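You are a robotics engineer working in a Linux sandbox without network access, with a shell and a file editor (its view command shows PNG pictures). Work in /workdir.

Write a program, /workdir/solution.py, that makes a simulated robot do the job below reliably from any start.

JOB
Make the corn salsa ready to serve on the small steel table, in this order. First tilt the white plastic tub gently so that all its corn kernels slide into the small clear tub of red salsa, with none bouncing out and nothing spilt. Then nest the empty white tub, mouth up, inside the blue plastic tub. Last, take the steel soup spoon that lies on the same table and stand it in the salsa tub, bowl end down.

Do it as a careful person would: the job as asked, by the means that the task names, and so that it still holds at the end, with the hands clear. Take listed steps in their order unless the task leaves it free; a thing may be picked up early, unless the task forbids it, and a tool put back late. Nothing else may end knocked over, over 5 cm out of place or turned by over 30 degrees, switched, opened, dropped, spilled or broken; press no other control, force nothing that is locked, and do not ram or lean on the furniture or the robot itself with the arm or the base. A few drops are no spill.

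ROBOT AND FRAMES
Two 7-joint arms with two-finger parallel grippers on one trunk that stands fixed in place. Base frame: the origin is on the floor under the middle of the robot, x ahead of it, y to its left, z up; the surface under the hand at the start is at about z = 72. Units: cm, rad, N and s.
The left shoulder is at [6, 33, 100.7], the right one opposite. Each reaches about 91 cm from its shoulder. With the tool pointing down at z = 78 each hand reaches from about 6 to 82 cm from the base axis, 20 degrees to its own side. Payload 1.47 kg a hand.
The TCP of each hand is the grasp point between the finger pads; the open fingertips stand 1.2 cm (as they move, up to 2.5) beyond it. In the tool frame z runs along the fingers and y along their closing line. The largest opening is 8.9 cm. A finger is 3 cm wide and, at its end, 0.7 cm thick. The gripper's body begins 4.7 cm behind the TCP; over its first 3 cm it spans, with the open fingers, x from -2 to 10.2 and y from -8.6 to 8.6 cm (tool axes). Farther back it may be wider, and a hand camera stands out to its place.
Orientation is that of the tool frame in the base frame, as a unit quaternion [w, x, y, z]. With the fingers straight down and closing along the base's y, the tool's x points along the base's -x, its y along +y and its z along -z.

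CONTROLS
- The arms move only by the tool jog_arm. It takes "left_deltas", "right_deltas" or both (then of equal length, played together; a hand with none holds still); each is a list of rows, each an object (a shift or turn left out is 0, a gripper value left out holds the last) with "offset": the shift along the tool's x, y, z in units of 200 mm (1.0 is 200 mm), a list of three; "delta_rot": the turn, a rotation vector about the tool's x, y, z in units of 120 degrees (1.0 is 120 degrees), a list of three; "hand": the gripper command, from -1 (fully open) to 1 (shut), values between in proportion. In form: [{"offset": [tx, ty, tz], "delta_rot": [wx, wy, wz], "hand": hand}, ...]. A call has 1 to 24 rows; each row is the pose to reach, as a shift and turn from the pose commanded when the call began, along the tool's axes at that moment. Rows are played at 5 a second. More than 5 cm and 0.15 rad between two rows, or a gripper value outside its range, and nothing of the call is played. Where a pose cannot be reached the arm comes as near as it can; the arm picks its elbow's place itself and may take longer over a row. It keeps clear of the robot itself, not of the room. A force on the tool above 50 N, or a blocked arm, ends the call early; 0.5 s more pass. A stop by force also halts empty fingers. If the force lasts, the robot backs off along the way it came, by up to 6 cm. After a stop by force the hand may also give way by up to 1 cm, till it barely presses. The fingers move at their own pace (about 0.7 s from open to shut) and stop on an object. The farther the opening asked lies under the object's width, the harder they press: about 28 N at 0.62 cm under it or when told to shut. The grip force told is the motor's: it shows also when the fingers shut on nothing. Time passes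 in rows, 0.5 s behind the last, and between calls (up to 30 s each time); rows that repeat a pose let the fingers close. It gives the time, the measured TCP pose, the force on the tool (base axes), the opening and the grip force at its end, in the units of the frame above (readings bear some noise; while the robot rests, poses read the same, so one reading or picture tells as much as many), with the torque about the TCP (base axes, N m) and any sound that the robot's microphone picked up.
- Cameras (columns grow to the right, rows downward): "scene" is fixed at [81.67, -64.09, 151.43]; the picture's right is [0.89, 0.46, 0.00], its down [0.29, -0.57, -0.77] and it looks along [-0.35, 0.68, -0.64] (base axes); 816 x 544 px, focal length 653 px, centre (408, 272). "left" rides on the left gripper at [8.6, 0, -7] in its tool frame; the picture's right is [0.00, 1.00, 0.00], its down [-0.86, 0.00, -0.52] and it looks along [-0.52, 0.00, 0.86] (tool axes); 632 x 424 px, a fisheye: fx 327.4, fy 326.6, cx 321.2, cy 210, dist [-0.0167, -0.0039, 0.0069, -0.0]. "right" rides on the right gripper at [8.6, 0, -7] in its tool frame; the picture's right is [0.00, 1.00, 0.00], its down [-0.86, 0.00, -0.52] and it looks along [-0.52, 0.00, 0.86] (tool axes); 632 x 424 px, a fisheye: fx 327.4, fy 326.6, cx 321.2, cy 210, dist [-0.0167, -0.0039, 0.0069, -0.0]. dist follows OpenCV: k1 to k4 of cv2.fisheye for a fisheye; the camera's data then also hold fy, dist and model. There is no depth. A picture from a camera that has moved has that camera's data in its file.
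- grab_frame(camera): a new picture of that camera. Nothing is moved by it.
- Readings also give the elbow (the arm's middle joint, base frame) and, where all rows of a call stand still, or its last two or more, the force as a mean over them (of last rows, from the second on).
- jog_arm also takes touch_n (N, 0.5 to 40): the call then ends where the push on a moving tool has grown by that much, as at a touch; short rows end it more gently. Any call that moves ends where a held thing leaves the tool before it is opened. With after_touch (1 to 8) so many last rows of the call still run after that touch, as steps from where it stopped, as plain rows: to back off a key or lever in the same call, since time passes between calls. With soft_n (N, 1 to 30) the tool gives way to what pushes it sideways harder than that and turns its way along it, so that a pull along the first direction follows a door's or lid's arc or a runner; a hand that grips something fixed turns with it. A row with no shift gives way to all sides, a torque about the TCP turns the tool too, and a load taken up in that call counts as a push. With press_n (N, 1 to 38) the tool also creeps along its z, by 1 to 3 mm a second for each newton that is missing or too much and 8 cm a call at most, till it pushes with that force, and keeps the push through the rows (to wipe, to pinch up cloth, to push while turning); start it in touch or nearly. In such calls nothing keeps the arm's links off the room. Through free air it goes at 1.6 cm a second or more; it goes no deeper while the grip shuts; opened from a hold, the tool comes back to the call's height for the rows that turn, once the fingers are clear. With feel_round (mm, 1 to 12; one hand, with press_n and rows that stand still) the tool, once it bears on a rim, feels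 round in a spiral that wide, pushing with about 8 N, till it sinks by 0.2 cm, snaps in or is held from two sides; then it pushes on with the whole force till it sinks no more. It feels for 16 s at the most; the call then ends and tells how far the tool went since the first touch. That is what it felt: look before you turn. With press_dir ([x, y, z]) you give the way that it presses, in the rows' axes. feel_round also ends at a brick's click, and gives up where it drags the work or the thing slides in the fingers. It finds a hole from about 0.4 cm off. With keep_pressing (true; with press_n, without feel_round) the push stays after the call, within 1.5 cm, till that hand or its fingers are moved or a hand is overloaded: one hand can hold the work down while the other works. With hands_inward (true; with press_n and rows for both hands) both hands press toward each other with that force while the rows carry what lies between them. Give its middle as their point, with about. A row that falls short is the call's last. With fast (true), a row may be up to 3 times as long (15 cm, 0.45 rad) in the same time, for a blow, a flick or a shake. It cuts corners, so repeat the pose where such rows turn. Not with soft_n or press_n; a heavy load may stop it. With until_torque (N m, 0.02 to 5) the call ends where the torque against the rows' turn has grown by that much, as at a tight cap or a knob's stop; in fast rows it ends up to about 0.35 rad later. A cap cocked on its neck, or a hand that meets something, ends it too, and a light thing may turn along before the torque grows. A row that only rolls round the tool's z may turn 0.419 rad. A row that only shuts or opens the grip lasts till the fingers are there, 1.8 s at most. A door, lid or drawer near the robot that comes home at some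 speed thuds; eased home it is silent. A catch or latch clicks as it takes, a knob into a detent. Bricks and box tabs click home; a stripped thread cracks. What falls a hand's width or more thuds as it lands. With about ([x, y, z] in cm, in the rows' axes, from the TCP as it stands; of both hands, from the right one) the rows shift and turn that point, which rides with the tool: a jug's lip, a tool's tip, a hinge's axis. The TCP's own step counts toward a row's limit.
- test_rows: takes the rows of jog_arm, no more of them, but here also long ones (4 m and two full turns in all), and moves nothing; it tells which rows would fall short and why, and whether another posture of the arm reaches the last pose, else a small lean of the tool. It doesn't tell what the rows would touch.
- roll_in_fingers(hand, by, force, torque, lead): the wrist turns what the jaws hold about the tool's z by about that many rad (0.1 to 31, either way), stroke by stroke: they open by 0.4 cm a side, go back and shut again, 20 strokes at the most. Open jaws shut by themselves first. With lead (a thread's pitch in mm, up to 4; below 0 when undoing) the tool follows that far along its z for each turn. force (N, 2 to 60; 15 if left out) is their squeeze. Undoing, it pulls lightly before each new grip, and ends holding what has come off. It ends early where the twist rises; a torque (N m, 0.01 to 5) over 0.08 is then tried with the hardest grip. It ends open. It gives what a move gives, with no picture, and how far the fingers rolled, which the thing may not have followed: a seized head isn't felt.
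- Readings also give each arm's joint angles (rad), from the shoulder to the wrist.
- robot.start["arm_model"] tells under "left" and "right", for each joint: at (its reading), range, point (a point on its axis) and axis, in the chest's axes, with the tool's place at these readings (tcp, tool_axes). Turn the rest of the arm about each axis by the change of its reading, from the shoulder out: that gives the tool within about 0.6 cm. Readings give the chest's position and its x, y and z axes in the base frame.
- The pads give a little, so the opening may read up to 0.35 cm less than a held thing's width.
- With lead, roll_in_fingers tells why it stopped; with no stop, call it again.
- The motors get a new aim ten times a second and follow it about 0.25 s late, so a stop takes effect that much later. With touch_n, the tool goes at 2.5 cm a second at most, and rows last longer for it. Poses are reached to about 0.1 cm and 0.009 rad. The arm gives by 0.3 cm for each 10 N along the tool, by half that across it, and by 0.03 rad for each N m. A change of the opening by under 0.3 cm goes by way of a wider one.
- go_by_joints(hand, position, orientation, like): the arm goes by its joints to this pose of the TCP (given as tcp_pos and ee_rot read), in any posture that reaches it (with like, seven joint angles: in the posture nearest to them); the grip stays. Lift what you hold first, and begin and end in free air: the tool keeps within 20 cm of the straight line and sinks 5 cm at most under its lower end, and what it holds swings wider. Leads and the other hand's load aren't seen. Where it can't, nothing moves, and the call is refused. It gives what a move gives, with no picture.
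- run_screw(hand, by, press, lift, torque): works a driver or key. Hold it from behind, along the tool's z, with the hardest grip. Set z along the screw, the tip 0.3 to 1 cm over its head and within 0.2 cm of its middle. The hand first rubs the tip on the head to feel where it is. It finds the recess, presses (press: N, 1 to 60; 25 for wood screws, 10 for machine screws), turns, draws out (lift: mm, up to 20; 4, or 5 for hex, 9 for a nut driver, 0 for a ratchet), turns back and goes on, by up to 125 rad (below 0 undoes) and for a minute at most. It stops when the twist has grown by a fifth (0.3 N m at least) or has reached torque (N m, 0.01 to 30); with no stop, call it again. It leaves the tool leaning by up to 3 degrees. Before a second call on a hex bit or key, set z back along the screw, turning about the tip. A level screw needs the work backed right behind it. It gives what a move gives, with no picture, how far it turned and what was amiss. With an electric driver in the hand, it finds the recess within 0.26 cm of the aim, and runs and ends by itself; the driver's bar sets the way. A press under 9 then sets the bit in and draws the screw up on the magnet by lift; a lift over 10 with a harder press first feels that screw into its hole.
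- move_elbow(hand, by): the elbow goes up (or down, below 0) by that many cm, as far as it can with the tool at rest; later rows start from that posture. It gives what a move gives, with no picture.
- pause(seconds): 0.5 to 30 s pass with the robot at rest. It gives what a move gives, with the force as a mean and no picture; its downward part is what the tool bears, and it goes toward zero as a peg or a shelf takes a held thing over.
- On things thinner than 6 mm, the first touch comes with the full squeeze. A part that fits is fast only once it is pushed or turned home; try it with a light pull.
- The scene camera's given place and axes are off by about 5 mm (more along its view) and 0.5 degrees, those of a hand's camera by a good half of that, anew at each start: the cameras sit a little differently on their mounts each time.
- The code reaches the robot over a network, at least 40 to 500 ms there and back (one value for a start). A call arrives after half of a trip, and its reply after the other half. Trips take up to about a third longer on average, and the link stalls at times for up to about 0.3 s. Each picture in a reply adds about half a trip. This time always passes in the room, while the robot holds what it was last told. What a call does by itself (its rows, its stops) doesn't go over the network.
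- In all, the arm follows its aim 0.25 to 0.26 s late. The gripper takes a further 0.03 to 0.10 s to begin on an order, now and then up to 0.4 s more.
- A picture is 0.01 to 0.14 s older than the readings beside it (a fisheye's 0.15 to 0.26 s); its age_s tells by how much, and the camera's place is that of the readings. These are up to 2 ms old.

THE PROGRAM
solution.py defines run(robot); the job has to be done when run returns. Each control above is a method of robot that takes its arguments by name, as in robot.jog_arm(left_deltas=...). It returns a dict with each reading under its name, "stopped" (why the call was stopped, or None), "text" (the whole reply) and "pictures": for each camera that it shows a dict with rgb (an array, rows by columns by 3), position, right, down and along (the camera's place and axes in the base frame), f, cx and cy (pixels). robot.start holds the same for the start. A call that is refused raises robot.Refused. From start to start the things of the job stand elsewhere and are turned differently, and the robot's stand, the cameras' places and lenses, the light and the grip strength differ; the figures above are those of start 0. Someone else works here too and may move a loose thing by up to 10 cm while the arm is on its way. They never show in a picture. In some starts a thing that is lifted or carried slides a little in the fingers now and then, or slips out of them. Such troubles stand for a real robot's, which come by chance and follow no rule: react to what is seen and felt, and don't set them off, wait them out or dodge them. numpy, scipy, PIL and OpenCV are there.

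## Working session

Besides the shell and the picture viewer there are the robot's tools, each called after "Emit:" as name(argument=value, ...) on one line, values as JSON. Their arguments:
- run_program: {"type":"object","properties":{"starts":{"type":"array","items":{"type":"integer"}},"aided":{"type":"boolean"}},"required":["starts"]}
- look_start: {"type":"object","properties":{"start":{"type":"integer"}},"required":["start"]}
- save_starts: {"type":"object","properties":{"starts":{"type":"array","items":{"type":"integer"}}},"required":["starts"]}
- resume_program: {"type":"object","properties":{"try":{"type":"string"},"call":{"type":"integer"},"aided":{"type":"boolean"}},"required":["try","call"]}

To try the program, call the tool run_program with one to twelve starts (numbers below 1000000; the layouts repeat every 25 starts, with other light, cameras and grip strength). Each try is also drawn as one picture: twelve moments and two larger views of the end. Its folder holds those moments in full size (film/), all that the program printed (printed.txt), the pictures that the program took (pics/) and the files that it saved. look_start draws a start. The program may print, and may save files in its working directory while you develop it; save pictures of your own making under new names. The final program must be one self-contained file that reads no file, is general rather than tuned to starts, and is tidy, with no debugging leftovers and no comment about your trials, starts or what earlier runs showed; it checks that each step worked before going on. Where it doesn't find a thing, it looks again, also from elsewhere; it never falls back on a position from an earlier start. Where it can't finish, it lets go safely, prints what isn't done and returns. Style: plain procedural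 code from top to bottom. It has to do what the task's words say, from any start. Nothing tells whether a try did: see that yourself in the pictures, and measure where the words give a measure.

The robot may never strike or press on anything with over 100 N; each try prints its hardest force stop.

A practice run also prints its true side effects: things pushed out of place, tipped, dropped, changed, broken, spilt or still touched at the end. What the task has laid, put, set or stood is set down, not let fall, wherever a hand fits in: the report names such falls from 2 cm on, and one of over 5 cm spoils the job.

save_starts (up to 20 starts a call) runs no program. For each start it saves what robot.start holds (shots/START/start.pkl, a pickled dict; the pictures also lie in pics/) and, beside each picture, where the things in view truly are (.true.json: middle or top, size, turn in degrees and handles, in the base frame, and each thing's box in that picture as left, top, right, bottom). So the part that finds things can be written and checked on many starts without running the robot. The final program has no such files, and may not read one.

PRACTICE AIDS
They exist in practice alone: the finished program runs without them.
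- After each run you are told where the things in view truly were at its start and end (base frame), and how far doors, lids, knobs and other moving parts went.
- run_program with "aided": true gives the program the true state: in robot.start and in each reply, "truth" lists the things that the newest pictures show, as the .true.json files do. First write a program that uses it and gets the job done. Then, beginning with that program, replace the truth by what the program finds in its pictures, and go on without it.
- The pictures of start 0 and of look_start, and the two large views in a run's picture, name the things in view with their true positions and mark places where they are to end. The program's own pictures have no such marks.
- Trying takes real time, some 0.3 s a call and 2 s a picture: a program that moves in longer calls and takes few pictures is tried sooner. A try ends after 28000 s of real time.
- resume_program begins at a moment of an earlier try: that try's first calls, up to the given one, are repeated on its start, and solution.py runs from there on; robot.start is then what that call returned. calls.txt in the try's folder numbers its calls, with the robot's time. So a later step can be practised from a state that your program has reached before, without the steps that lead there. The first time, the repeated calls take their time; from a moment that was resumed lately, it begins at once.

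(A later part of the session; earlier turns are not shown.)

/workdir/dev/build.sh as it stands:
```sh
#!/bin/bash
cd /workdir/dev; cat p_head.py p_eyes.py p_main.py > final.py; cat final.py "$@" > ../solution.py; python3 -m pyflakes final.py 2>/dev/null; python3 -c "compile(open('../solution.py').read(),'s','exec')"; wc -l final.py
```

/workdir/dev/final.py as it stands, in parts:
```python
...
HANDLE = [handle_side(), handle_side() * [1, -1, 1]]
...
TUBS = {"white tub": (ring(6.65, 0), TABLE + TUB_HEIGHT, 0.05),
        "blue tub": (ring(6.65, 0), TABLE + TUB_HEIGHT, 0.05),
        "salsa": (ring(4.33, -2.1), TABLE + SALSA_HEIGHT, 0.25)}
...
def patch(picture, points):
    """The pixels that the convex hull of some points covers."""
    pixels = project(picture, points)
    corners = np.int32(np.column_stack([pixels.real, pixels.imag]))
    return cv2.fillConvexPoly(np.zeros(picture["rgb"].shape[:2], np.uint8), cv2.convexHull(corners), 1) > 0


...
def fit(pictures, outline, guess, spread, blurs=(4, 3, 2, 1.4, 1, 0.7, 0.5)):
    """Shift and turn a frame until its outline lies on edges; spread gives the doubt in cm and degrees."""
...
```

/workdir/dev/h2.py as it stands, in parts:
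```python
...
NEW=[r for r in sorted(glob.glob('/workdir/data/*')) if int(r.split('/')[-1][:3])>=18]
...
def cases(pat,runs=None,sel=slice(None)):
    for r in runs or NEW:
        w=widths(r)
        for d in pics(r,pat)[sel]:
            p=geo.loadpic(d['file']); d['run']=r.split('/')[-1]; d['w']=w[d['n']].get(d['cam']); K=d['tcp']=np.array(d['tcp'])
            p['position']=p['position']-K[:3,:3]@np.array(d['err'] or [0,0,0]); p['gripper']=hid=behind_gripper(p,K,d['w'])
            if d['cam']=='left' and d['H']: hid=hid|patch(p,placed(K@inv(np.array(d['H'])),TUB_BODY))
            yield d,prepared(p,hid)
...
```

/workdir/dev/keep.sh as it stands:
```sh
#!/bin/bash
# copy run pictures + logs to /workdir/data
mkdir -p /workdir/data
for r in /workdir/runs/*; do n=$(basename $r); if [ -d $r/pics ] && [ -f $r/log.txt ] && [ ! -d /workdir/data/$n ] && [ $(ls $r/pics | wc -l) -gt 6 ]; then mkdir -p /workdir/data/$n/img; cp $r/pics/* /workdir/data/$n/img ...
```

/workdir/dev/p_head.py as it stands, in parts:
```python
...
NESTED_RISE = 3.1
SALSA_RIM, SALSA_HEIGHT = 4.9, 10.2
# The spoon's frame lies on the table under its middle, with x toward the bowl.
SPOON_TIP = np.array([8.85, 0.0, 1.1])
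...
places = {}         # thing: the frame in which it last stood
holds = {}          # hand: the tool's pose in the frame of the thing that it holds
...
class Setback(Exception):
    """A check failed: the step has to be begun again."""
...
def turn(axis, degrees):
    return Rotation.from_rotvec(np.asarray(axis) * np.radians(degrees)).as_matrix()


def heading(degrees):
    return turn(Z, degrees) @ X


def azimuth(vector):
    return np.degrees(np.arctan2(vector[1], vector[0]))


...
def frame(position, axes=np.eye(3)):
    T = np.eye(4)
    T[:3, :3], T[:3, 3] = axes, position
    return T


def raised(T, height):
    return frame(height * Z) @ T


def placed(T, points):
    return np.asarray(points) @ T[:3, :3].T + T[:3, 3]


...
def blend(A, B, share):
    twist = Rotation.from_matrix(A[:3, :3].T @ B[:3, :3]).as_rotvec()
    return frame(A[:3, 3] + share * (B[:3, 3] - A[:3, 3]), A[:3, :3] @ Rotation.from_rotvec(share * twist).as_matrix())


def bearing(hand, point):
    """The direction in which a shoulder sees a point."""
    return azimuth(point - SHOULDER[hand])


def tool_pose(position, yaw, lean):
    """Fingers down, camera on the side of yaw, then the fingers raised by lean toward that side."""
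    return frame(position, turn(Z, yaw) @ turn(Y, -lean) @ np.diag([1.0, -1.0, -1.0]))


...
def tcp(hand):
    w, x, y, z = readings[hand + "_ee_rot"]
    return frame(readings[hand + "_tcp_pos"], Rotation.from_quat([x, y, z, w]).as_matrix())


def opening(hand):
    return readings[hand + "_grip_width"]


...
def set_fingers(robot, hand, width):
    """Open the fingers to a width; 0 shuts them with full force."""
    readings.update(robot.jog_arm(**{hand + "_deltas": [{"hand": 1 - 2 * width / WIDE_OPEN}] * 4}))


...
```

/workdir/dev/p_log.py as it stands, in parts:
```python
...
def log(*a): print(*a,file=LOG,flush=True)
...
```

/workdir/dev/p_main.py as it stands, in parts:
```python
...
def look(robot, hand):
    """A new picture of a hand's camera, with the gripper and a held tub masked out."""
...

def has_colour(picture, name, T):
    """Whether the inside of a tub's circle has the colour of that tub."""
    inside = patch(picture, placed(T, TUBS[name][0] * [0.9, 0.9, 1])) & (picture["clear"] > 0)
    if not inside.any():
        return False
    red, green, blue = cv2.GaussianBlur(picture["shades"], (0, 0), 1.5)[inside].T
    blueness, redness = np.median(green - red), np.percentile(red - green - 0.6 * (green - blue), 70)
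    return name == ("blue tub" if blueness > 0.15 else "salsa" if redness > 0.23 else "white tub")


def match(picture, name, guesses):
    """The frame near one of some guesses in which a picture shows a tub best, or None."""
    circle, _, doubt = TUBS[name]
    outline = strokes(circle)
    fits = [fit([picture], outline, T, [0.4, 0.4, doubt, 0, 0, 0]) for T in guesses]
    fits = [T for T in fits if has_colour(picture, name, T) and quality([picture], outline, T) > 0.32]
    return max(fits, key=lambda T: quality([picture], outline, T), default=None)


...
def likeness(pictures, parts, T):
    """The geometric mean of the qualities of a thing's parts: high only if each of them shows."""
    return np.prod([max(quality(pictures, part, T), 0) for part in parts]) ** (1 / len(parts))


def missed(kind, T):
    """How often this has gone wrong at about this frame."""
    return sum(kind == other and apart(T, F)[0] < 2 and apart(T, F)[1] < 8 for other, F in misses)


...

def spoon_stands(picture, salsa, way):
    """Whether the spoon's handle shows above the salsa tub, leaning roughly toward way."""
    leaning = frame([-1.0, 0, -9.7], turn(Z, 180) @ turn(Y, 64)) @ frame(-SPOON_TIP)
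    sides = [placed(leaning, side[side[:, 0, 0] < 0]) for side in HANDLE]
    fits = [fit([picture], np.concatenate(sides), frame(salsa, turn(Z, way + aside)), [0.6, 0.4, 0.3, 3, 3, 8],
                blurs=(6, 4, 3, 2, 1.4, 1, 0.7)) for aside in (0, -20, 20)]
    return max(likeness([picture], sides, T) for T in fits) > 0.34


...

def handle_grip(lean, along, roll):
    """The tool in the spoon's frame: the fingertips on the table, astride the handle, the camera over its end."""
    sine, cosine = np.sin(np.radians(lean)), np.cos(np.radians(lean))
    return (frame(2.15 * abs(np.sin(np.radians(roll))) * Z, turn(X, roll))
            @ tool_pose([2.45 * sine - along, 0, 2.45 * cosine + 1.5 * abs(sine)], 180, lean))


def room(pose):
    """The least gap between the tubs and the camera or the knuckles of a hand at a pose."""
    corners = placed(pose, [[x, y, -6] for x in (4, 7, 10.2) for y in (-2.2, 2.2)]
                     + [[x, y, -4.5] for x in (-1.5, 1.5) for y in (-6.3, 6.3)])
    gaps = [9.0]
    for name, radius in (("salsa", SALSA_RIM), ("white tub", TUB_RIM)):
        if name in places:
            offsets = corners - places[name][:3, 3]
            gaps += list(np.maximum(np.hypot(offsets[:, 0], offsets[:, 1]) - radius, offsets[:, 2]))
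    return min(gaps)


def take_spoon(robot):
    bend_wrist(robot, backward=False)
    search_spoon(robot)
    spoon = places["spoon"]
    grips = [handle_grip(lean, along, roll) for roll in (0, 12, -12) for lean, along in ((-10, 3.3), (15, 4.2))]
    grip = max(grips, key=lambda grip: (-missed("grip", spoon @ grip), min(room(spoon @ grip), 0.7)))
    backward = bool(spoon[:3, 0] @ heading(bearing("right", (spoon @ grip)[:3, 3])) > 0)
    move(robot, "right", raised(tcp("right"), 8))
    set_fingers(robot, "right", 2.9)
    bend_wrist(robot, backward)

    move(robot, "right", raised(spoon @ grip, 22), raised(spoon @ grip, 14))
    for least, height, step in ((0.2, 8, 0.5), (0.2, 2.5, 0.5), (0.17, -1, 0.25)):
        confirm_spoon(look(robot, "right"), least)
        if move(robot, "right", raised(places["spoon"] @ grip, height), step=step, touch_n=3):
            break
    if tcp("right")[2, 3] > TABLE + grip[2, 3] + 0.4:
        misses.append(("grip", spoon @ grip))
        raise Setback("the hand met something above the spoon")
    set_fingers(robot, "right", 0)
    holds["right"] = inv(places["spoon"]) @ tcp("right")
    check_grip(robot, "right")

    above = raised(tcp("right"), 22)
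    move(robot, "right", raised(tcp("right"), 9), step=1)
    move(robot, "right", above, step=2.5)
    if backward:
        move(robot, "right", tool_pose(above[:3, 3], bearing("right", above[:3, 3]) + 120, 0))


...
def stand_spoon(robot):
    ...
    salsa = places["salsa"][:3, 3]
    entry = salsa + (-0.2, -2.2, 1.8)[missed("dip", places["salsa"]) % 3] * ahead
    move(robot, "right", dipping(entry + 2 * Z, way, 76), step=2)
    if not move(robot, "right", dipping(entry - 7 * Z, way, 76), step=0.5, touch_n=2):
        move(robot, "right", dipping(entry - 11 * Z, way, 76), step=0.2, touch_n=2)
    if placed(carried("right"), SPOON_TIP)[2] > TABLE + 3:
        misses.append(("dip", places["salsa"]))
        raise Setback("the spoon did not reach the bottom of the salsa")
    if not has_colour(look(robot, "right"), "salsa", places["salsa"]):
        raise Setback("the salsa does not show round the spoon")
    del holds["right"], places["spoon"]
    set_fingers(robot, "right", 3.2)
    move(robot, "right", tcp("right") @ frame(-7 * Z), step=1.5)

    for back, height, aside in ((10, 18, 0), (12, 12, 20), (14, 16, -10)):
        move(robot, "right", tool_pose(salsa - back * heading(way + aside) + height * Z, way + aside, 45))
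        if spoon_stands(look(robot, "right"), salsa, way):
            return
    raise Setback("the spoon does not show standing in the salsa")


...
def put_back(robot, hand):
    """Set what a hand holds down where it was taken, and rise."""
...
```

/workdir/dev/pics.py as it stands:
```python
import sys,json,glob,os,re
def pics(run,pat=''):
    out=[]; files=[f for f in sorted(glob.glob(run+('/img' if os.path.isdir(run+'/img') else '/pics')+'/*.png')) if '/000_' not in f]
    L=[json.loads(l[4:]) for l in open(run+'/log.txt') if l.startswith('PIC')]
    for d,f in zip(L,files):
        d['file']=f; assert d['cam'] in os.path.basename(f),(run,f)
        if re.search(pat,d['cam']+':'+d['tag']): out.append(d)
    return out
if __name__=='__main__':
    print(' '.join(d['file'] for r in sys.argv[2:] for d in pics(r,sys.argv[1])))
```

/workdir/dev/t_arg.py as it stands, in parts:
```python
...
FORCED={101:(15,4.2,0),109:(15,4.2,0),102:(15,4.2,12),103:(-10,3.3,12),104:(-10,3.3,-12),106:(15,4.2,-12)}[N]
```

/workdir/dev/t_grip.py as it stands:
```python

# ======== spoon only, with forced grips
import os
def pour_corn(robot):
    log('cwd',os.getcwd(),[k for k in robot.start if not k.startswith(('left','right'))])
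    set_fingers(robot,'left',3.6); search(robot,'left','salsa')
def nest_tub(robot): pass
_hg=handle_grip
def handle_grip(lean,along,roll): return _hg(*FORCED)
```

```bash
cd /workdir; cat > dev/e15.py <<'EOF'
exec(open('/workdir/dev/h2.py').read())
def stands(picture, salsa, way, roll):
    leaning = frame([-1.0, 0, -9.7], turn(Z, 180) @ turn(Y, 64) @ turn(X, roll)) @ frame(-SPOON_TIP)
    sides = [placed(leaning, side[side[:, 0, 0] < 0]) for side in HANDLE]
    fits = [fit([picture], np.concatenate(sides), frame(salsa, turn(Z, way + aside)), [0.6, 0.4, 0.3, 3, 3, 8],
                blurs=(6, 4, 3, 2, 1.4, 1, 0.7)) for aside in (0, -20, 20)]
    return max(likeness([picture], sides, T) for T in fits)
for d,p in cases('right:stand_spoon$',NEW[10:]):
    if not d['H'] and 'salsa' in d['places']:
        s=np.array(d['places']['salsa'])[:3,3]; w=bearing('right',s)+35
        print(d['run'],d['n'],d['truth'].get('soup spoon',[[0,0]])[0][1],np.round([stands(p,s,w,r) for r in (0,90,-90)],2),'turned away',np.round([stands(p,s,w+a,r) for a in (75,-75) for r in (0,90,-90)],2))
print('no spoon')
for d,p in cases('left:pour_corn$',NEW[:10],slice(0,1)):
    s=np.array(d['places']['salsa'])[:3,3]; w=azimuth(s-p['position'])
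    print(np.round([stands(p,s,w,r) for r in (0,90,-90)],2),end=' ')
EOF
python3 dev/e15.py
```

```text
020_start85 120 61 [0.53 0.48 0.49] turned away [0.52 0.25 0.3  0.14 0.31 0.34]
020_start86 116 64 [0.63 0.59 0.51] turned away [0.18 0.23 0.47 0.63 0.45 0.23]
020_start87 108 64 [0.53 0.39 0.43] turned away [0.49 0.36 0.34 0.15 0.21 0.25]
020_start89 90 63 [0.66 0.53 0.5 ] turned away [0.52 0.3  0.32 0.39 0.3  0.26]
021_start113 90 64 [0.44 0.35 0.52] turned away [0.23 0.35 0.3  0.42 0.37 0.44]
021_start138 90 63 [0.49 0.43 0.55] turned away [0.31 0.24 0.35 0.44 0.37 0.47]
021_start88 91 63 [0.46 0.4  0.52] turned away [0.23 0.35 0.44 0.51 0.38 0.52]
024_start101 102 98 [0.18 0.34 0.45] turned away [0.32 0.41 0.3  0.17 0.3  0.25]
024_start101 104 98 [0.12 0.3  0.38] turned away [0.19 0.21 0.46 0.56 0.36 0.28]
024_start101 106 98 [0.09 0.3  0.38] turned away [0.52 0.34 0.41 0.24 0.25 0.23]
024_start102 113 72 [0.64 0.55 0.52] turned away [0.54 0.25 0.28 0.38 0.57 0.49]
024_start103 71 57 [0.62 0.53 0.55] turned away [0.34 0.35 0.48 0.53 0.43 0.55]
024_start109 59 66 [0.68 0.52 0.53] turned away [0.63 0.48 0.51 0.23 0.35 0.56]
no spoon
[0.09 0.16 0.25] [0.17 0.36 0.22] [0.2  0.22 0.39] [0.23 0.33 0.4 ] [0.15 0.26 0.26] [0.18 0.22 0.25] [0.19 0.35 0.27] [0.17 0.26 0.24] [0.21 0.19 0.2 ] [0.18 0.25 0.27] 
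```

```bash
cd /workdir/dev; python3 - <<'EOF'
s=open('p_main.py').read()
def sub(a,b,new):
    global s
    i=s.index(a); j=s.index(b,i); s=s[:i]+new+s[j:]
sub('def has_colour(','def match(','''def tints(picture, area):
    """How blue and how red the pixels of an area are."""
    red, green, blue = cv2.GaussianBlur(picture["shades"], (0, 0), 1.5)[area].T
    return green - red, red - green - 0.6 * (green - blue)


def has_colour(picture, name, T):
    """Whether the inside of a tub's circle has the colour of that tub."""
    inside = patch(picture, placed(T, TUBS[name][0] * [0.9, 0.9, 1])) & (picture["clear"] > 0)
    if not inside.any():
        return False
    blueness, redness = tints(picture, inside)
    if np.median(blueness) > 0.15:
        return name == "blue tub"
    return name == ("salsa" if np.percentile(redness, 70) > SALSA_RED else "white tub")


''')
sub('def spoon_stands(','    sides = [','''def salsa_below(picture):
    """Whether salsa shows in its place, if only between the fingers."""
    _, redness = tints(picture, patch(picture, placed(places["salsa"], TUBS["salsa"][0])))
    return (redness > SALSA_RED).sum() > 600


def spoon_stands(picture, salsa, way, roll):
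    """Whether the spoon's handle shows above the salsa tub, leaning roughly toward way, rolled about its length."""
    leaning = frame([-1.0, 0, -9.7], turn(Z, 180) @ turn(Y, 64) @ turn(X, roll)) @ frame(-SPOON_TIP)
''')
sub('def handle_grip(','def room(','''def handle_grip(lean, along):
    """The tool in the spoon's frame: the fingertips on the table, astride the handle, the camera over its end."""
    sine, cosine = np.sin(np.radians(lean)), np.cos(np.radians(lean))
    return tool_pose([2.45 * sine - along, 0, 2.45 * cosine + 1.5 * abs(sine)], 180, lean)


''')
sub('    grips = [handle_grip','    backward = bool','''    grip = max(handle_grip(-10, 3.3), handle_grip(15, 4.2),
               key=lambda grip: (-missed("grip", spoon @ grip), min(room(spoon @ grip), 0.7)))
''')
sub('    if not has_colour(look(robot, "right"), "salsa"','    del holds["right"], places','''    if not salsa_below(look(robot, "right")):
        raise Setback("the salsa does not show round the spoon")
    rolls = (0,) if opening("right") > 0.7 else (0, 90, -90)
''')
sub('        if spoon_stands(look(robot','            return\n    raise Setback("the spoon does not show st','''        picture = look(robot, "right")
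        if any(spoon_stands(picture, salsa, way, roll) for roll in rolls):
''')
open('p_main.py','w').write(s)
s=open('p_head.py').read()
s=s.replace("SALSA_RIM, SALSA_HEIGHT = 4.9, 10.2","SALSA_RIM, SALSA_HEIGHT, SALSA_RED = 4.9, 10.2, 0.23")
open('p_head.py','w').write(s)
s=open('t_grip.py').read()
s=s.replace("def handle_grip(lean,along,roll): return _hg(*FORCED)","def handle_grip(lean,along): return _hg(15,4.2)")
open('t_grip.py','w').write(s)
EOF
./build.sh p_log.py t_grip.py
```

```text
803 final.py
```

Emit:
run_program(starts=[101,106,102,110,112], aided=true)

```text
start 101: the program ran to its end; ended at 116 s after 53 calls; force stops 0; side effects: none; picture: runs/025_start101/film.png
truly, at the start (base frame, cm): plastic tub middle [75.7, 25.8, 76.5], turned -175.0 degrees; salsa tub middle [57.7, -0.8, 77.1], turned -164.0 degrees; plastic tub middle [75.8, 5.5, 76.5], turned -150.0 degrees; soup spoon middle [48.7, -27.6, 72.9], turned -51.0 degrees; tostada middle [34.4, -7.1, 76.5], turned 30.0 degrees; tostada middle [34.8, -7.0, 75.8], turned -20.0 degrees; tostada middle [34.3, -6.6, 75.1], turned -70.0 degrees; tostada middle [34.8, -7.0, 74.4], turned -120.0 degrees; tostada middle [34.2, -7.1, 73.7], turned -170.0 degrees; tostada middle [34.9, -6.8, 73.0], turned 140.0 degrees; sealed chilli powder jar middle [26.0, 8.0, 81.5], turned 90.0 degrees; tostada middle [34.1, -6.9, 72.3], turned 90.0 degrees; sealed napkin pack middle [42.0, 10.5, 77.0], turned 102.0 degrees
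truly, at the end (base frame, cm): plastic tub middle [75.7, 25.8, 76.5], turned -175.0 degrees; salsa tub middle [57.7, -0.8, 77.1], turned -164.0 degrees; plastic tub middle [75.8, 5.5, 76.5], turned -150.0 degrees; soup spoon middle [59.4, 3.2, 80.9], turned -122.0 degrees; tostada middle [34.4, -7.1, 76.5], turned 30.0 degrees; tostada middle [34.8, -7.0, 75.8], turned -20.0 degrees; foil ball middle [51.0, 25.0, 74.3], turned 120.0 degrees; tostada middle [34.3, -6.6, 75.1], turned -70.0 degrees; tostada middle [34.8, -7.0, 74.4], turned -120.0 degrees; tortilla middle [66.3, -20.7, 72.2]; sealed napkin pack middle [42.0, 10.5, 77.0], turned 102.0 degrees; tostada middle [34.9, -6.8, 73.0], turned 140.0 degrees; sealed chilli powder jar middle [26.0, 8.0, 81.5], turned 90.0 degrees; green bucket middle [92.0, -24.0, 83.5], turned 140.0 degrees
truly, parts that move: bucket handle turns from 93 (shut) to -93 (open) degrees: 93 at the start, 93 to 93 on the way, 93 at the end
The corn is in the salsa, the white tub is in the blue one, and the spoon stands in the salsa.

start 106: the program ran to its end; ended at 98 s after 50 calls; force stops 0; side effects: none; picture: runs/025_start106/film.png
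truly, at the start (base frame, cm): plastic tub middle [73.9, 28.2, 76.5], turned 17.0 degrees; salsa tub middle [55.6, -6.8, 77.1], turned -52.0 degrees; plastic tub middle [79.7, 10.0, 76.5], turned 93.0 degrees; soup spoon middle [45.3, -23.2, 72.9], turned 179.0 degrees; sealed napkin pack middle [42.0, 10.5, 77.0], turned 102.0 degrees; sealed chilli powder jar middle [26.0, 8.0, 81.5], turned 90.0 degrees; foil ball middle [51.0, 25.0, 74.3], turned 120.0 degrees; tostada middle [34.4, -7.1, 76.5], turned 30.0 degrees; tostada middle [34.8, -7.0, 75.8], turned -20.0 degrees
truly, at the end (base frame, cm): plastic tub middle [73.9, 28.2, 76.5], turned 17.0 degrees; salsa tub middle [55.6, -6.8, 77.1], turned -52.0 degrees; plastic tub middle [79.7, 10.0, 76.5], turned 93.0 degrees; soup spoon middle [57.3, -3.5, 80.4], turned -119.0 degrees; tostada middle [34.4, -7.1, 76.5], turned 30.0 degrees; tostada middle [34.8, -7.0, 75.8], turned -20.0 degrees; foil ball middle [51.0, 25.0, 74.3], turned 120.0 degrees; tostada middle [34.3, -6.6, 75.1], turned -70.0 degrees; tostada middle [34.8, -7.0, 74.4], turned -120.0 degrees; tortilla middle [66.3, -20.7, 72.2]; tostada middle [34.2, -7.1, 73.7], turned -170.0 degrees; tostada middle [34.9, -6.8, 73.0], turned 140.0 degrees; tostada middle [34.1, -6.9, 72.3], turned 90.0 degrees; sealed napkin pack middle [42.0, 10.5, 77.0], turned 102.0 degrees; sealed chilli powder jar middle [26.0, 8.0, 81.5], turned 90.0 degrees
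The corn is in the salsa, the white tub is in the blue one, and the spoon stands in the salsa.

start 102: the program ran to its end; ended at 112 s after 53 calls; force stops 0; side effects: none; picture: runs/025_start102/film.png
truly, at the start (base frame, cm): plastic tub middle [90.5, 26.0, 76.5], turned -179.0 degrees; salsa tub middle [52.5, -20.6, 77.1], turned -176.0 degrees; plastic tub middle [68.0, 10.8, 76.5], turned -119.0 degrees; soup spoon middle [31.3, -26.3, 72.9], turned 39.0 degrees; tostada middle [34.4, -7.1, 76.5], turned 30.0 degrees; tostada middle [34.8, -7.0, 75.8], turned -20.0 degrees; tostada middle [34.3, -6.6, 75.1], turned -70.0 degrees; sealed chilli powder jar middle [26.0, 8.0, 81.5], turned 90.0 degrees; tostada middle [34.8, -7.0, 74.4], turned -120.0 degrees
truly, at the end (base frame, cm): plastic tub middle [90.5, 26.0, 76.5], turned -179.0 degrees; salsa tub middle [52.5, -20.6, 77.1], turned -176.0 degrees; plastic tub middle [68.0, 10.8, 76.5], turned -119.0 degrees; soup spoon middle [55.0, -17.4, 80.6], turned -127.0 degrees; foil ball middle [51.0, 25.0, 74.3], turned 120.0 degrees; tostada middle [34.4, -7.1, 76.5], turned 30.0 degrees; tostada middle [34.8, -7.0, 75.8], turned -20.0 degrees; tostada middle [34.8, -7.0, 74.4], turned -120.0 degrees; tostada middle [34.3, -6.6, 75.1], turned -70.0 degrees; tortilla middle [66.3, -20.7, 72.2]; tostada middle [34.2, -7.1, 73.7], turned -170.0 degrees; tostada middle [34.9, -6.8, 73.0], turned 140.0 degrees; sealed napkin pack middle [42.0, 10.5, 77.0], turned 102.0 degrees; tostada middle [34.1, -6.9, 72.3], turned 90.0 degrees; sealed chilli powder jar middle [26.0, 8.0, 81.5], turned 90.0 degrees
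The corn is in the salsa, the white tub is in the blue one, and the spoon stands in the salsa.

start 110: the program ran to its end; ended at 109 s after 53 calls; force stops 0; side effects: none; picture: runs/025_start110/film.png
truly, at the start (base frame, cm): plastic tub middle [76.2, 25.1, 76.5], turned -12.0 degrees; salsa tub middle [53.8, -14.8, 77.1], turned 179.0 degrees; plastic tub middle [70.4, -0.5, 76.5], turned -49.0 degrees; soup spoon middle [39.8, -30.7, 72.9], turned -19.0 degrees; tostada middle [34.5, -12.1, 76.5], turned 30.0 degrees; tostada middle [34.8, -12.0, 75.8], turned -20.0 degrees; tostada middle [34.3, -11.6, 75.1], turned -70.0 degrees; tostada middle [34.8, -12.0, 74.4], turned -120.0 degrees; sealed chilli powder jar middle [26.0, 3.0, 81.5], turned 90.0 degrees; tostada middle [34.2, -12.1, 73.7], turned -170.0 degrees; tostada middle [34.9, -11.8, 73.0], turned 140.0 degrees; tostada middle [34.1, -11.9, 72.3], turned 90.0 degrees; sealed napkin pack middle [42.0, 5.5, 77.0], turned 102.0 degrees
truly, at the end (base frame, cm): plastic tub middle [76.2, 25.1, 76.5], turned -12.0 degrees; salsa tub middle [53.8, -14.8, 77.1], turned 179.0 degrees; plastic tub middle [70.4, -0.5, 76.5], turned -49.0 degrees; soup spoon middle [55.8, -11.8, 80.3], turned -125.0 degrees; tostada middle [34.5, -12.1, 76.5], turned 30.0 degrees; tostada middle [34.8, -12.0, 75.8], turned -20.0 degrees; tostada middle [34.3, -11.6, 75.1], turned -70.0 degrees; tostada middle [34.8, -12.0, 74.4], turned -120.0 degrees; tostada middle [34.2, -12.1, 73.7], turned -170.0 degrees; tostada middle [34.9, -11.8, 73.0], turned 140.0 degrees; foil ball middle [51.0, 20.0, 74.3], turned 120.0 degrees; tortilla middle [66.3, -25.7, 72.2]; sealed napkin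 pack middle [42.0, 5.5, 77.0], turned 102.0 degrees; sealed chilli powder jar middle [26.0, 3.0, 81.5], turned 90.0 degrees
The corn is in the salsa, the white tub is in the blue one, and the spoon stands in the salsa.

start 112: the program ran to its end; ended at 98 s after 50 calls; force stops 0; side effects: none; picture: runs/025_start112/film.png
truly, at the start (base frame, cm): plastic tub middle [72.4, 33.0, 76.5], turned 19.0 degrees; salsa tub middle [52.5, -8.5, 77.1], turned -81.0 degrees; plastic tub middle [70.9, 8.4, 76.5], turned -174.0 degrees; soup spoon middle [46.5, -25.7, 72.9], turned 169.0 degrees; tostada middle [34.4, -2.1, 76.5], turned 30.0 degrees; tostada middle [34.8, -2.1, 75.8], turned -20.0 degrees; tostada middle [34.3, -1.6, 75.1], turned -70.0 degrees; tostada middle [34.8, -2.0, 74.4], turned -120.0 degrees; sealed chilli powder jar middle [26.0, 13.0, 81.5], turned 90.0 degrees; tostada middle [34.2, -2.1, 73.7], turned -170.0 degrees; tostada middle [34.9, -1.8, 73.0], turned 140.0 degrees; tostada middle [34.1, -1.9, 72.3], turned 90.0 degrees; sealed napkin pack middle [42.0, 15.5, 77.0], turned 102.0 degrees
truly, at the end (base frame, cm): plastic tub middle [72.4, 33.0, 76.5], turned 19.0 degrees; salsa tub middle [52.5, -8.5, 77.1], turned -81.0 degrees; plastic tub middle [70.9, 8.4, 76.5], turned -174.0 degrees; soup spoon middle [53.6, -5.6, 80.0], turned -115.0 degrees; foil ball middle [51.0, 29.9, 74.3], turned 120.0 degrees; tostada middle [34.4, -2.1, 76.5], turned 30.0 degrees; tostada middle [34.8, -2.1, 75.8], turned -20.0 degrees; tostada middle [34.3, -1.6, 75.1], turned -70.0 degrees; tostada middle [34.8, -2.0, 74.4], turned -120.0 degrees; tostada middle [34.2, -2.1, 73.7], turned -170.0 degrees;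 tortilla middle [66.3, -15.7, 72.2]; tostada middle [34.9, -1.8, 73.0], turned 140.0 degrees; sealed napkin pack middle [42.0, 15.5, 77.0], turned 102.0 degrees; sealed chilli powder jar middle [26.0, 13.0, 81.5], turned 90.0 degrees
The corn is in the salsa, the white tub is in the blue one, and the spoon stands in the salsa.
```

```bash
cd /workdir; dev/keep.sh; python3 dev/digest.py runs/025_* | cut -d'|' -f1,4-; grep -B3 -A3 "left the tool" runs/004_start0/printed.txt | cut -c1-200 | head; cd dev; cat > t_force.py <<'EOF'

# ======== forced troubles
import os
N=int(os.getcwd().split('start')[1]); CNT={}
def nth(key):
    CNT[key]=CNT.get(key,0)+1; return CNT[key]
def shift(name,dx,dy): places[name]=frame([dx,dy,0])@places[name]; log('  FORCED shift',name,dx,dy)
_confirm,_search,_move,_take=confirm,search,move,take_tub
CASE=CASES[N]
def confirm(picture,name):
    k=(sys._getframe(1).f_code.co_name,name); n=nth(k)
    if ('before',*k,n) in CASE: shift(name,*CASE[('before',*k,n)])
    _confirm(picture,name)
    if ('after',*k,n) in CASE: shift(name,*CASE[('after',*k,n)])
def search(robot,hand,wanted):
    if ('forget',wanted) in CASE and nth(('s',wanted,hand))==1: places.pop(wanted,None); log('  FORCED forget',wanted)
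    _search(robot,hand,wanted)
def move(robot,hand,*goals,**k):
    who=sys._getframe(1).f_code.co_name
    if hand in holds:
        key=('slip',who,nth(('m',who)))
        if key in CASE:
            _move(robot,hand,blend(tcp(hand),goals[0],CASE[key]),**k); log('  FORCED slip')
            set_fingers(robot,hand,3); _move(robot,hand,raised(tcp(hand),6)); set_fingers(robot,hand,0)
    return _move(robot,hand,*goals,**k)
def stand_spoon(robot,f=stand_spoon):
    if 'spoon' in CASE: f(robot)
EOF
cat > t_arg.py <<'EOF'

CASES={125:{('slip','take_tub',1):0.3},
126:{('before','take_tub','white tub',1):(-5,6),('before','pour_corn','salsa',1):(5,4),('before','nest_tub','blue tub',1):(-4,-5)},
127:{('forget','salsa'):1,('forget','blue tub'):1,'spoon':1},
128:{('after','take_tub','white tub',2):(2,2.5)},
129:{('after','nest_tub','blue tub',1):(3,-2)},
131:{('after','stand_spoon','salsa',2):(6,-4),('after','stand_spoon','salsa',4):(3.5,2),'spoon':1},
}
EOF
./build.sh p_log.py t_arg.py t_force.py
```

```text
025_start101 | salsa q0.57 e0.3 | corn  | spoon S0.33/0.15 0.57 0.59 0.50 up0.48 | tilt 76
     cwd /workdir/runs/025_start101 ['stopped', 'text', 'clock', 'chest position', 'chest axes', 'truth', 'pictures', 'arm_model']
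025_start102 | salsa q0.58 e0.6 | corn  | spoon S0.29/0.14 0.44 0.45 0.43 up0.72 | tilt 70
     cwd /workdir/runs/025_start102 ['stopped', 'text', 'clock', 'chest position', 'chest axes', 'truth', 'pictures', 'arm_model']
025_start106 | salsa q0.54 e0.3 | corn  | spoon S0.33/0.13 0.45 0.44 0.47 up0.63 | tilt 66
     cwd /workdir/runs/025_start106 ['stopped', 'text', 'clock', 'chest position', 'chest axes', 'truth', 'pictures', 'arm_model']
025_start110 | salsa q0.47 e0.6 | corn  | spoon S0.36/0.13 0.53 0.57 0.55 up0.63 | tilt 65
     cwd /workdir/runs/025_start110 ['stopped', 'text', 'clock', 'chest position', 'chest axes', 'truth', 'pictures', 'arm_model']
025_start112 | salsa q0.53 e0.4 | corn  | spoon S0.44/0.19 0.42 0.39 0.37 up0.67 | tilt 60
     cwd /workdir/runs/025_start112 ['stopped', 'text', 'clock', 'chest position', 'chest axes', 'truth', 'pictures', 'arm_model']
left t 7.6 pos [68.27, 24.0, 92.98] err 0.14 0.002 F [0.2, 1.0, 0.7] T [-0.03, 0.0, -0.02] w 3.57 0.0 q [0.679, 0.323, -0.534, 2.028, 1.194, 0.288, -1.494] [] []
left t 9.9 pos [68.39, 23.79, 81.07] err 0.13 0.003 F [-0.3, -1.1, 0.7] T [0.01, 0.01, -0.02] w 3.57 0.1 q [0.552, 0.583, -0.387, 1.927, 1.82, 0.278, -2.07] [] []
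grip 0.92 27.4 [0.5, -0.2, 0.5] [0.11, -0.06, -0.01]
STOP stopped in row 8 (left hand): the held thing left the tool; the commanded pose is now the measured one
left t 15.0 pos [68.46, 23.88, 92.85] err 0.19 0.005 F [0.8, 0.6, -0.1] T [0.0, -0.01, 0.0] w 0.01 22.4 q [0.658, 0.328, -0.513, 2.019, 1.178, 0.291, -1.478] [] []
[('plastic', [73.9, 31.3, 76.5], 0, [72.0, 81.0]), ('salsa t', [57.7, -10.3, 77.1], 0, [72.0, 82.2]), ('plastic', [70.4, 4.8, 76.5], 0, [72.0, 81.0]), ('soup sp', [31.7, -25.5, 72.9], 0, [72.0, 73.8])
STOP stopped in row 20 (right hand): the force on the tool passed its limit at 50 N (the readings are from after the stop) (hand on the other arm); the commanded pose is now the measured one
803 final.py
```

Emit:
run_program(starts=[125,126,127,128,129,131], aided=true)

```text
start 125: the program ran to its end; ended at 167 s after 73 calls; force stops 0; side effects: none; picture: runs/026_start125/film.png
truly, at the start (base frame, cm): plastic tub middle [72.2, 29.0, 76.5], turned -90.0 degrees; salsa tub middle [57.7, -10.3, 77.1], turned 175.0 degrees; plastic tub middle [70.4, 4.8, 76.5], turned 15.0 degrees; soup spoon middle [31.7, -25.5, 72.9], turned 152.0 degrees; tostada middle [39.4, -7.1, 76.5], turned 30.0 degrees; tostada middle [39.8, -7.0, 75.8], turned -20.0 degrees; sealed chilli powder jar middle [31.0, 8.0, 81.5], turned 90.0 degrees; tostada middle [39.3, -6.6, 75.1], turned -70.0 degrees; tostada middle [39.8, -7.0, 74.4], turned -120.0 degrees; tostada middle [39.2, -7.1, 73.7], turned -170.0 degrees; tostada middle [39.9, -6.8, 73.0], turned 140.0 degrees; tostada middle [39.1, -6.9, 72.3], turned 90.0 degrees
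truly, at the end (base frame, cm): plastic tub middle [70.6, 4.6, 79.5], turned -110.0 degrees; salsa tub middle [57.7, -10.3, 77.1], turned 175.0 degrees; plastic tub middle [70.5, 4.5, 76.5], turned 17.0 degrees; soup spoon middle [31.7, -25.5, 72.9], turned 152.0 degrees; foil ball middle [56.0, 25.0, 74.3], turned 120.0 degrees; sealed napkin pack middle [47.0, 10.5, 77.0], turned 102.0 degrees; sealed chilli powder jar middle [31.0, 8.0, 81.5], turned 90.0 degrees
truly, parts that move: bucket handle turns from 93 (shut) to -93 (open) degrees: 93 at the start, 93 to 93 on the way, 93 at the end
pour_corn: the white tub is not in the fingers
The corn is in the salsa, the white tub is in the blue one, and the spoon stands in the salsa.

start 126: the program ran to its end; ended at 184 s after 77 calls; force stops 0; side effects: none; picture: runs/026_start126/film.png
truly, at the start (base frame, cm): plastic tub middle [75.7, 25.8, 76.5], turned -175.0 degrees; salsa tub middle [57.7, -0.8, 77.1], turned -164.0 degrees; plastic tub middle [75.8, 5.5, 76.5], turned -151.0 degrees; soup spoon middle [48.7, -27.6, 72.9], turned -51.0 degrees; tostada middle [34.4, -7.1, 76.5], turned 30.0 degrees; tostada middle [34.8, -7.1, 75.8], turned -20.0 degrees; tostada middle [34.3, -6.6, 75.1], turned -70.0 degrees; tostada middle [34.8, -7.0, 74.4], turned -120.0 degrees; sealed chilli powder jar middle [26.0, 8.0, 81.5], turned 90.0 degrees; tostada middle [34.2, -7.1, 73.7], turned -170.0 degrees; tostada middle [34.9, -6.8, 73.0], turned 140.0 degrees; tostada middle [34.1, -6.9, 72.3], turned 90.0 degrees; sealed napkin pack middle [42.0, 10.5, 77.0], turned 102.0 degrees
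truly, at the end (base frame, cm): plastic tub middle [75.8, 5.5, 79.5], turned 162.0 degrees; salsa tub middle [57.7, -0.8, 77.1], turned -164.0 degrees; plastic tub middle [75.8, 5.5, 76.5], turned -147.0 degrees; soup spoon middle [48.7, -27.6, 72.9], turned -51.0 degrees; foil ball middle [51.0, 24.9, 74.3], turned 120.0 degrees; sealed napkin pack middle [42.0, 10.5, 77.0], turned 102.0 degrees; sealed chilli powder jar middle [26.0, 8.0, 81.5], turned 90.0 degrees
truly, parts that move: bucket handle turns from 93 (shut) to -93 (open) degrees: 93 at the start, 93 to 93 on the way, 93 at the end
pour_corn: the white tub is not where it was seen
pour_corn: the salsa is not where it was seen
g: the blue tub is not where it was seen
The corn is in the salsa, the white tub is in the blue one, and the spoon stands in the salsa.

start 127: the program ran to its end; ended at 220 s after 101 calls; force stops 0; side effects: none; picture: runs/026_start127/film.png
truly, at the start (base frame, cm): plastic tub middle [90.5, 26.0, 76.5], turned -179.0 degrees; salsa tub middle [52.5, -20.6, 77.1], turned -176.0 degrees; plastic tub middle [68.0, 10.8, 76.5], turned -120.0 degrees; soup spoon middle [31.3, -26.3, 72.9], turned 39.0 degrees; tostada middle [34.4, -7.1, 76.5], turned 30.0 degrees; tostada middle [34.8, -7.1, 75.8], turned -20.0 degrees; tostada middle [34.3, -6.6, 75.1], turned -70.0 degrees; tostada middle [34.8, -7.0, 74.4], turned -120.0 degrees; sealed chilli powder jar middle [26.0, 8.0, 81.5], turned 90.0 degrees; tostada middle [34.2, -7.1, 73.7], turned -170.0 degrees; tostada middle [34.9, -6.8, 73.0], turned 140.0 degrees; tostada middle [34.1, -6.9, 72.3], turned 90.0 degrees; sealed napkin pack middle [42.0, 10.5, 77.0], turned 102.0 degrees
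truly, at the end (base frame, cm): plastic tub middle [68.0, 10.7, 79.6], turned 162.0 degrees; salsa tub middle [52.5, -20.6, 77.1], turned -176.0 degrees; plastic tub middle [67.9, 10.7, 76.5], turned -119.0 degrees; soup spoon middle [54.9, -17.9, 80.4], turned -133.0 degrees; foil ball middle [51.0, 24.9, 74.3], turned 120.0 degrees; tostada middle [34.4, -7.1, 76.5], turned 30.0 degrees; tostada middle [34.8, -7.1, 75.8], turned -20.0 degrees; tostada middle [34.3, -6.6, 75.1], turned -70.0 degrees; tostada middle [34.8, -7.0, 74.4], turned -120.0 degrees; tortilla middle [66.3, -20.7, 72.2]; tostada middle [34.2, -7.1, 73.7], turned -170.0 degrees; tostada middle [34.9, -6.8, 73.0], turned 140.0 degrees; sealed napkin pack middle [42.0, 10.5, 77.0], turned 102.0 degrees; tostada middle [34.1, -6.9, 72.3], turned 90.0 degrees; sealed chilli powder jar middle [26.0, 8.0, 81.5], turned 90.0 degrees
truly, parts that move: bucket handle turns from 93 (shut) to -93 (open) degrees: 93 at the start, 93 to 93 on the way, 93 at the end; cream pump slides from 0 (shut) to 13 (open) mm: -0 at the start, -0 to -0 on the way, -0 at the end
The corn is in the salsa, the white tub is in the blue one, and the spoon stands in the salsa.

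start 128: the program ran to its end; ended at 155 s after 70 calls; force stops 0; side effects: none; picture: runs/026_start128/film.png
truly, at the start (base frame, cm): plastic tub middle [82.6, 29.8, 76.5], turned 130.0 degrees; salsa tub middle [69.6, -2.0, 77.1], turned 3.0 degrees; plastic tub middle [77.0, 12.0, 76.5], turned 90.0 degrees; soup spoon middle [43.7, -22.0, 72.9], turned 146.0 degrees; tostada middle [39.4, -2.1, 76.5], turned 30.0 degrees; tostada middle [39.8, -2.1, 75.8], turned -20.0 degrees; tostada middle [39.3, -1.6, 75.1], turned -70.0 degrees; tostada middle [39.8, -2.0, 74.4], turned -120.0 degrees; tostada middle [39.2, -2.1, 73.7], turned -170.0 degrees; tostada middle [39.9, -1.8, 73.0], turned 140.0 degrees; sealed chilli powder jar middle [31.0, 13.0, 81.5], turned 90.0 degrees; tostada middle [39.1, -1.9, 72.3], turned 90.0 degrees
truly, at the end (base frame, cm): plastic tub middle [76.5, 11.6, 79.5], turned 115.0 degrees; salsa tub middle [69.6, -2.0, 77.1], turned 3.0 degrees; plastic tub middle [76.4, 11.5, 76.5], turned 89.0 degrees; soup spoon middle [43.7, -22.0, 72.9], turned 146.0 degrees; foil ball middle [56.0, 29.9, 74.3], turned 120.0 degrees; sealed napkin pack middle [47.0, 15.5, 77.0], turned 102.0 degrees; sealed chilli powder jar middle [31.0, 13.0, 81.5], turned 90.0 degrees
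truly, parts that move: bucket handle turns from 93 (shut) to -93 (open) degrees: 93 at the start, 93 to 93 on the way, 93 at the end
pour_corn: the fingers met something at the rim of the white tub
pour_corn: the white tub is not where it was seen
The corn is in the salsa, the white tub is in the blue one, and the spoon stands in the salsa.

start 129: the program ran to its end; ended at 176 s after 70 calls; force stops 0; side effects: none; picture: runs/026_start129/film.png
truly, at the start (base frame, cm): plastic tub middle [75.6, 26.8, 76.5], turned -137.0 degrees; salsa tub middle [52.5, -6.6, 77.1], turned 90.0 degrees; plastic tub middle [75.5, 2.9, 76.5], turned -104.0 degrees; soup spoon middle [44.8, -22.2, 72.9], turned -3.0 degrees; tostada middle [34.4, -7.1, 76.5], turned 30.0 degrees; tostada middle [34.8, -7.0, 75.8], turned -20.0 degrees; tostada middle [34.3, -6.6, 75.1], turned -70.0 degrees; tostada middle [34.8, -7.0, 74.4], turned -120.0 degrees; sealed chilli powder jar middle [26.0, 8.0, 81.5], turned 90.0 degrees; tostada middle [34.2, -7.1, 73.7], turned -170.0 degrees
truly, at the end (base frame, cm): plastic tub middle [75.3, 2.8, 79.5], turned -165.0 degrees; salsa tub middle [52.5, -6.6, 77.1], turned 90.0 degrees; plastic tub middle [75.3, 2.8, 76.5], turned -107.0 degrees; soup spoon middle [44.8, -22.2, 72.9], turned -3.0 degrees; foil ball middle [51.0, 25.0, 74.3], turned 120.0 degrees; sealed napkin pack middle [42.0, 10.5, 77.0], turned 102.0 degrees; sealed chilli powder jar middle [26.0, 8.0, 81.5], turned 90.0 degrees
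truly, parts that move: bucket handle turns from 93 (shut) to -93 (open) degrees: 93 at the start, 93 to 93 on the way, 93 at the end
g: the white tub did not seat in the blue one
g: the blue tub is not where it was seen
The corn is in the salsa, the white tub is in the blue one, and the spoon stands in the salsa.

start 131: the program ran to its end; ended at 398 s after 154 calls; force stops 0; side effects: none; picture: runs/026_start131/film.png
truly, at the start (base frame, cm): plastic tub middle [73.9, 28.2, 76.5], turned 17.0 degrees; salsa tub middle [55.6, -6.8, 77.1], turned -52.0 degrees; plastic tub middle [79.7, 10.0, 76.5], turned 93.0 degrees; soup spoon middle [45.3, -23.2, 72.9], turned 179.0 degrees; tostada middle [34.4, -7.1, 76.5], turned 30.0 degrees; tostada middle [34.8, -7.1, 75.8], turned -20.0 degrees; tostada middle [34.3, -6.6, 75.1], turned -70.0 degrees; tostada middle [34.8, -7.0, 74.4], turned -120.0 degrees; tostada middle [34.2, -7.1, 73.7], turned -170.0 degrees; sealed chilli powder jar middle [26.0, 8.0, 81.5], turned 90.0 degrees; tostada middle [34.9, -6.8, 73.0], turned 140.0 degrees; tostada middle [34.1, -6.9, 72.3], turned 90.0 degrees; sealed napkin pack middle [42.0, 10.5, 77.0], turned 102.0 degrees
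truly, at the end (base frame, cm): plastic tub middle [79.4, 9.6, 79.7], turned 0.0 degrees; salsa tub middle [55.6, -6.8, 77.1], turned -52.0 degrees; plastic tub middle [79.4, 9.6, 76.5], turned 93.0 degrees; soup spoon middle [57.0, -3.5, 80.5], turned -114.0 degrees; tostada middle [34.4, -7.1, 76.5], turned 30.0 degrees; tostada middle [34.8, -7.1, 75.8], turned -20.0 degrees; foil ball middle [51.0, 24.9, 74.3], turned 120.0 degrees; tostada middle [34.3, -6.6, 75.1], turned -70.0 degrees; tostada middle [34.8, -7.0, 74.4], turned -120.0 degrees; tortilla middle [66.3, -20.7, 72.2]; tostada middle [34.2, -7.1, 73.7], turned -170.0 degrees; tostada middle [34.9, -6.8, 73.0], turned 140.0 degrees; tostada middle [34.1, -6.9, 72.3], turned 90.0 degrees; sealed napkin pack middle [42.0, 10.5, 77.0], turned 102.0 degrees; sealed chilli powder jar middle [26.0, 8.0, 81.5], turned 90.0 degrees
truly, parts that move: bucket handle turns from 93 (shut) to -93 (open) degrees: 93 at the start, 93 to 93 on the way, 93 at the end
stand_spoon: the spoon is not where it was seen
stand_spoon: the salsa does not show round the spoon
stand_spoon: the salsa is not where it was seen
stand_spoon: the salsa is not where it was seen
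The corn is in the salsa, the white tub is in the blue one, and the spoon stands in the salsa.
```

```bash
cd /workdir/dev; cat > t_pour.py <<'EOF'

# ======== forced pour offsets
import os
N=int(os.getcwd().split('start')[1])
OFF={150:(1.5,0),175:(-1.5,0),200:(0,1.5),225:(0,-1.5),250:(0,3.0)}[N]
_pouring=pouring
def pouring(salsa,side,aside,tilt):
    way = bearing("left", salsa) + 137 + aside - np.degrees(np.arcsin(holds["left"][0, 2]))
    return frame(OFF[0]*heading(way)+OFF[1]*heading(way+90))@_pouring(salsa,side,aside,tilt)
def nest_tub(robot): put_back(robot,'left')
def stand_spoon(robot): pass
def clear_left_hand(robot): pass
EOF
./build.sh p_log.py t_pour.py
```

```text
803 final.py
```

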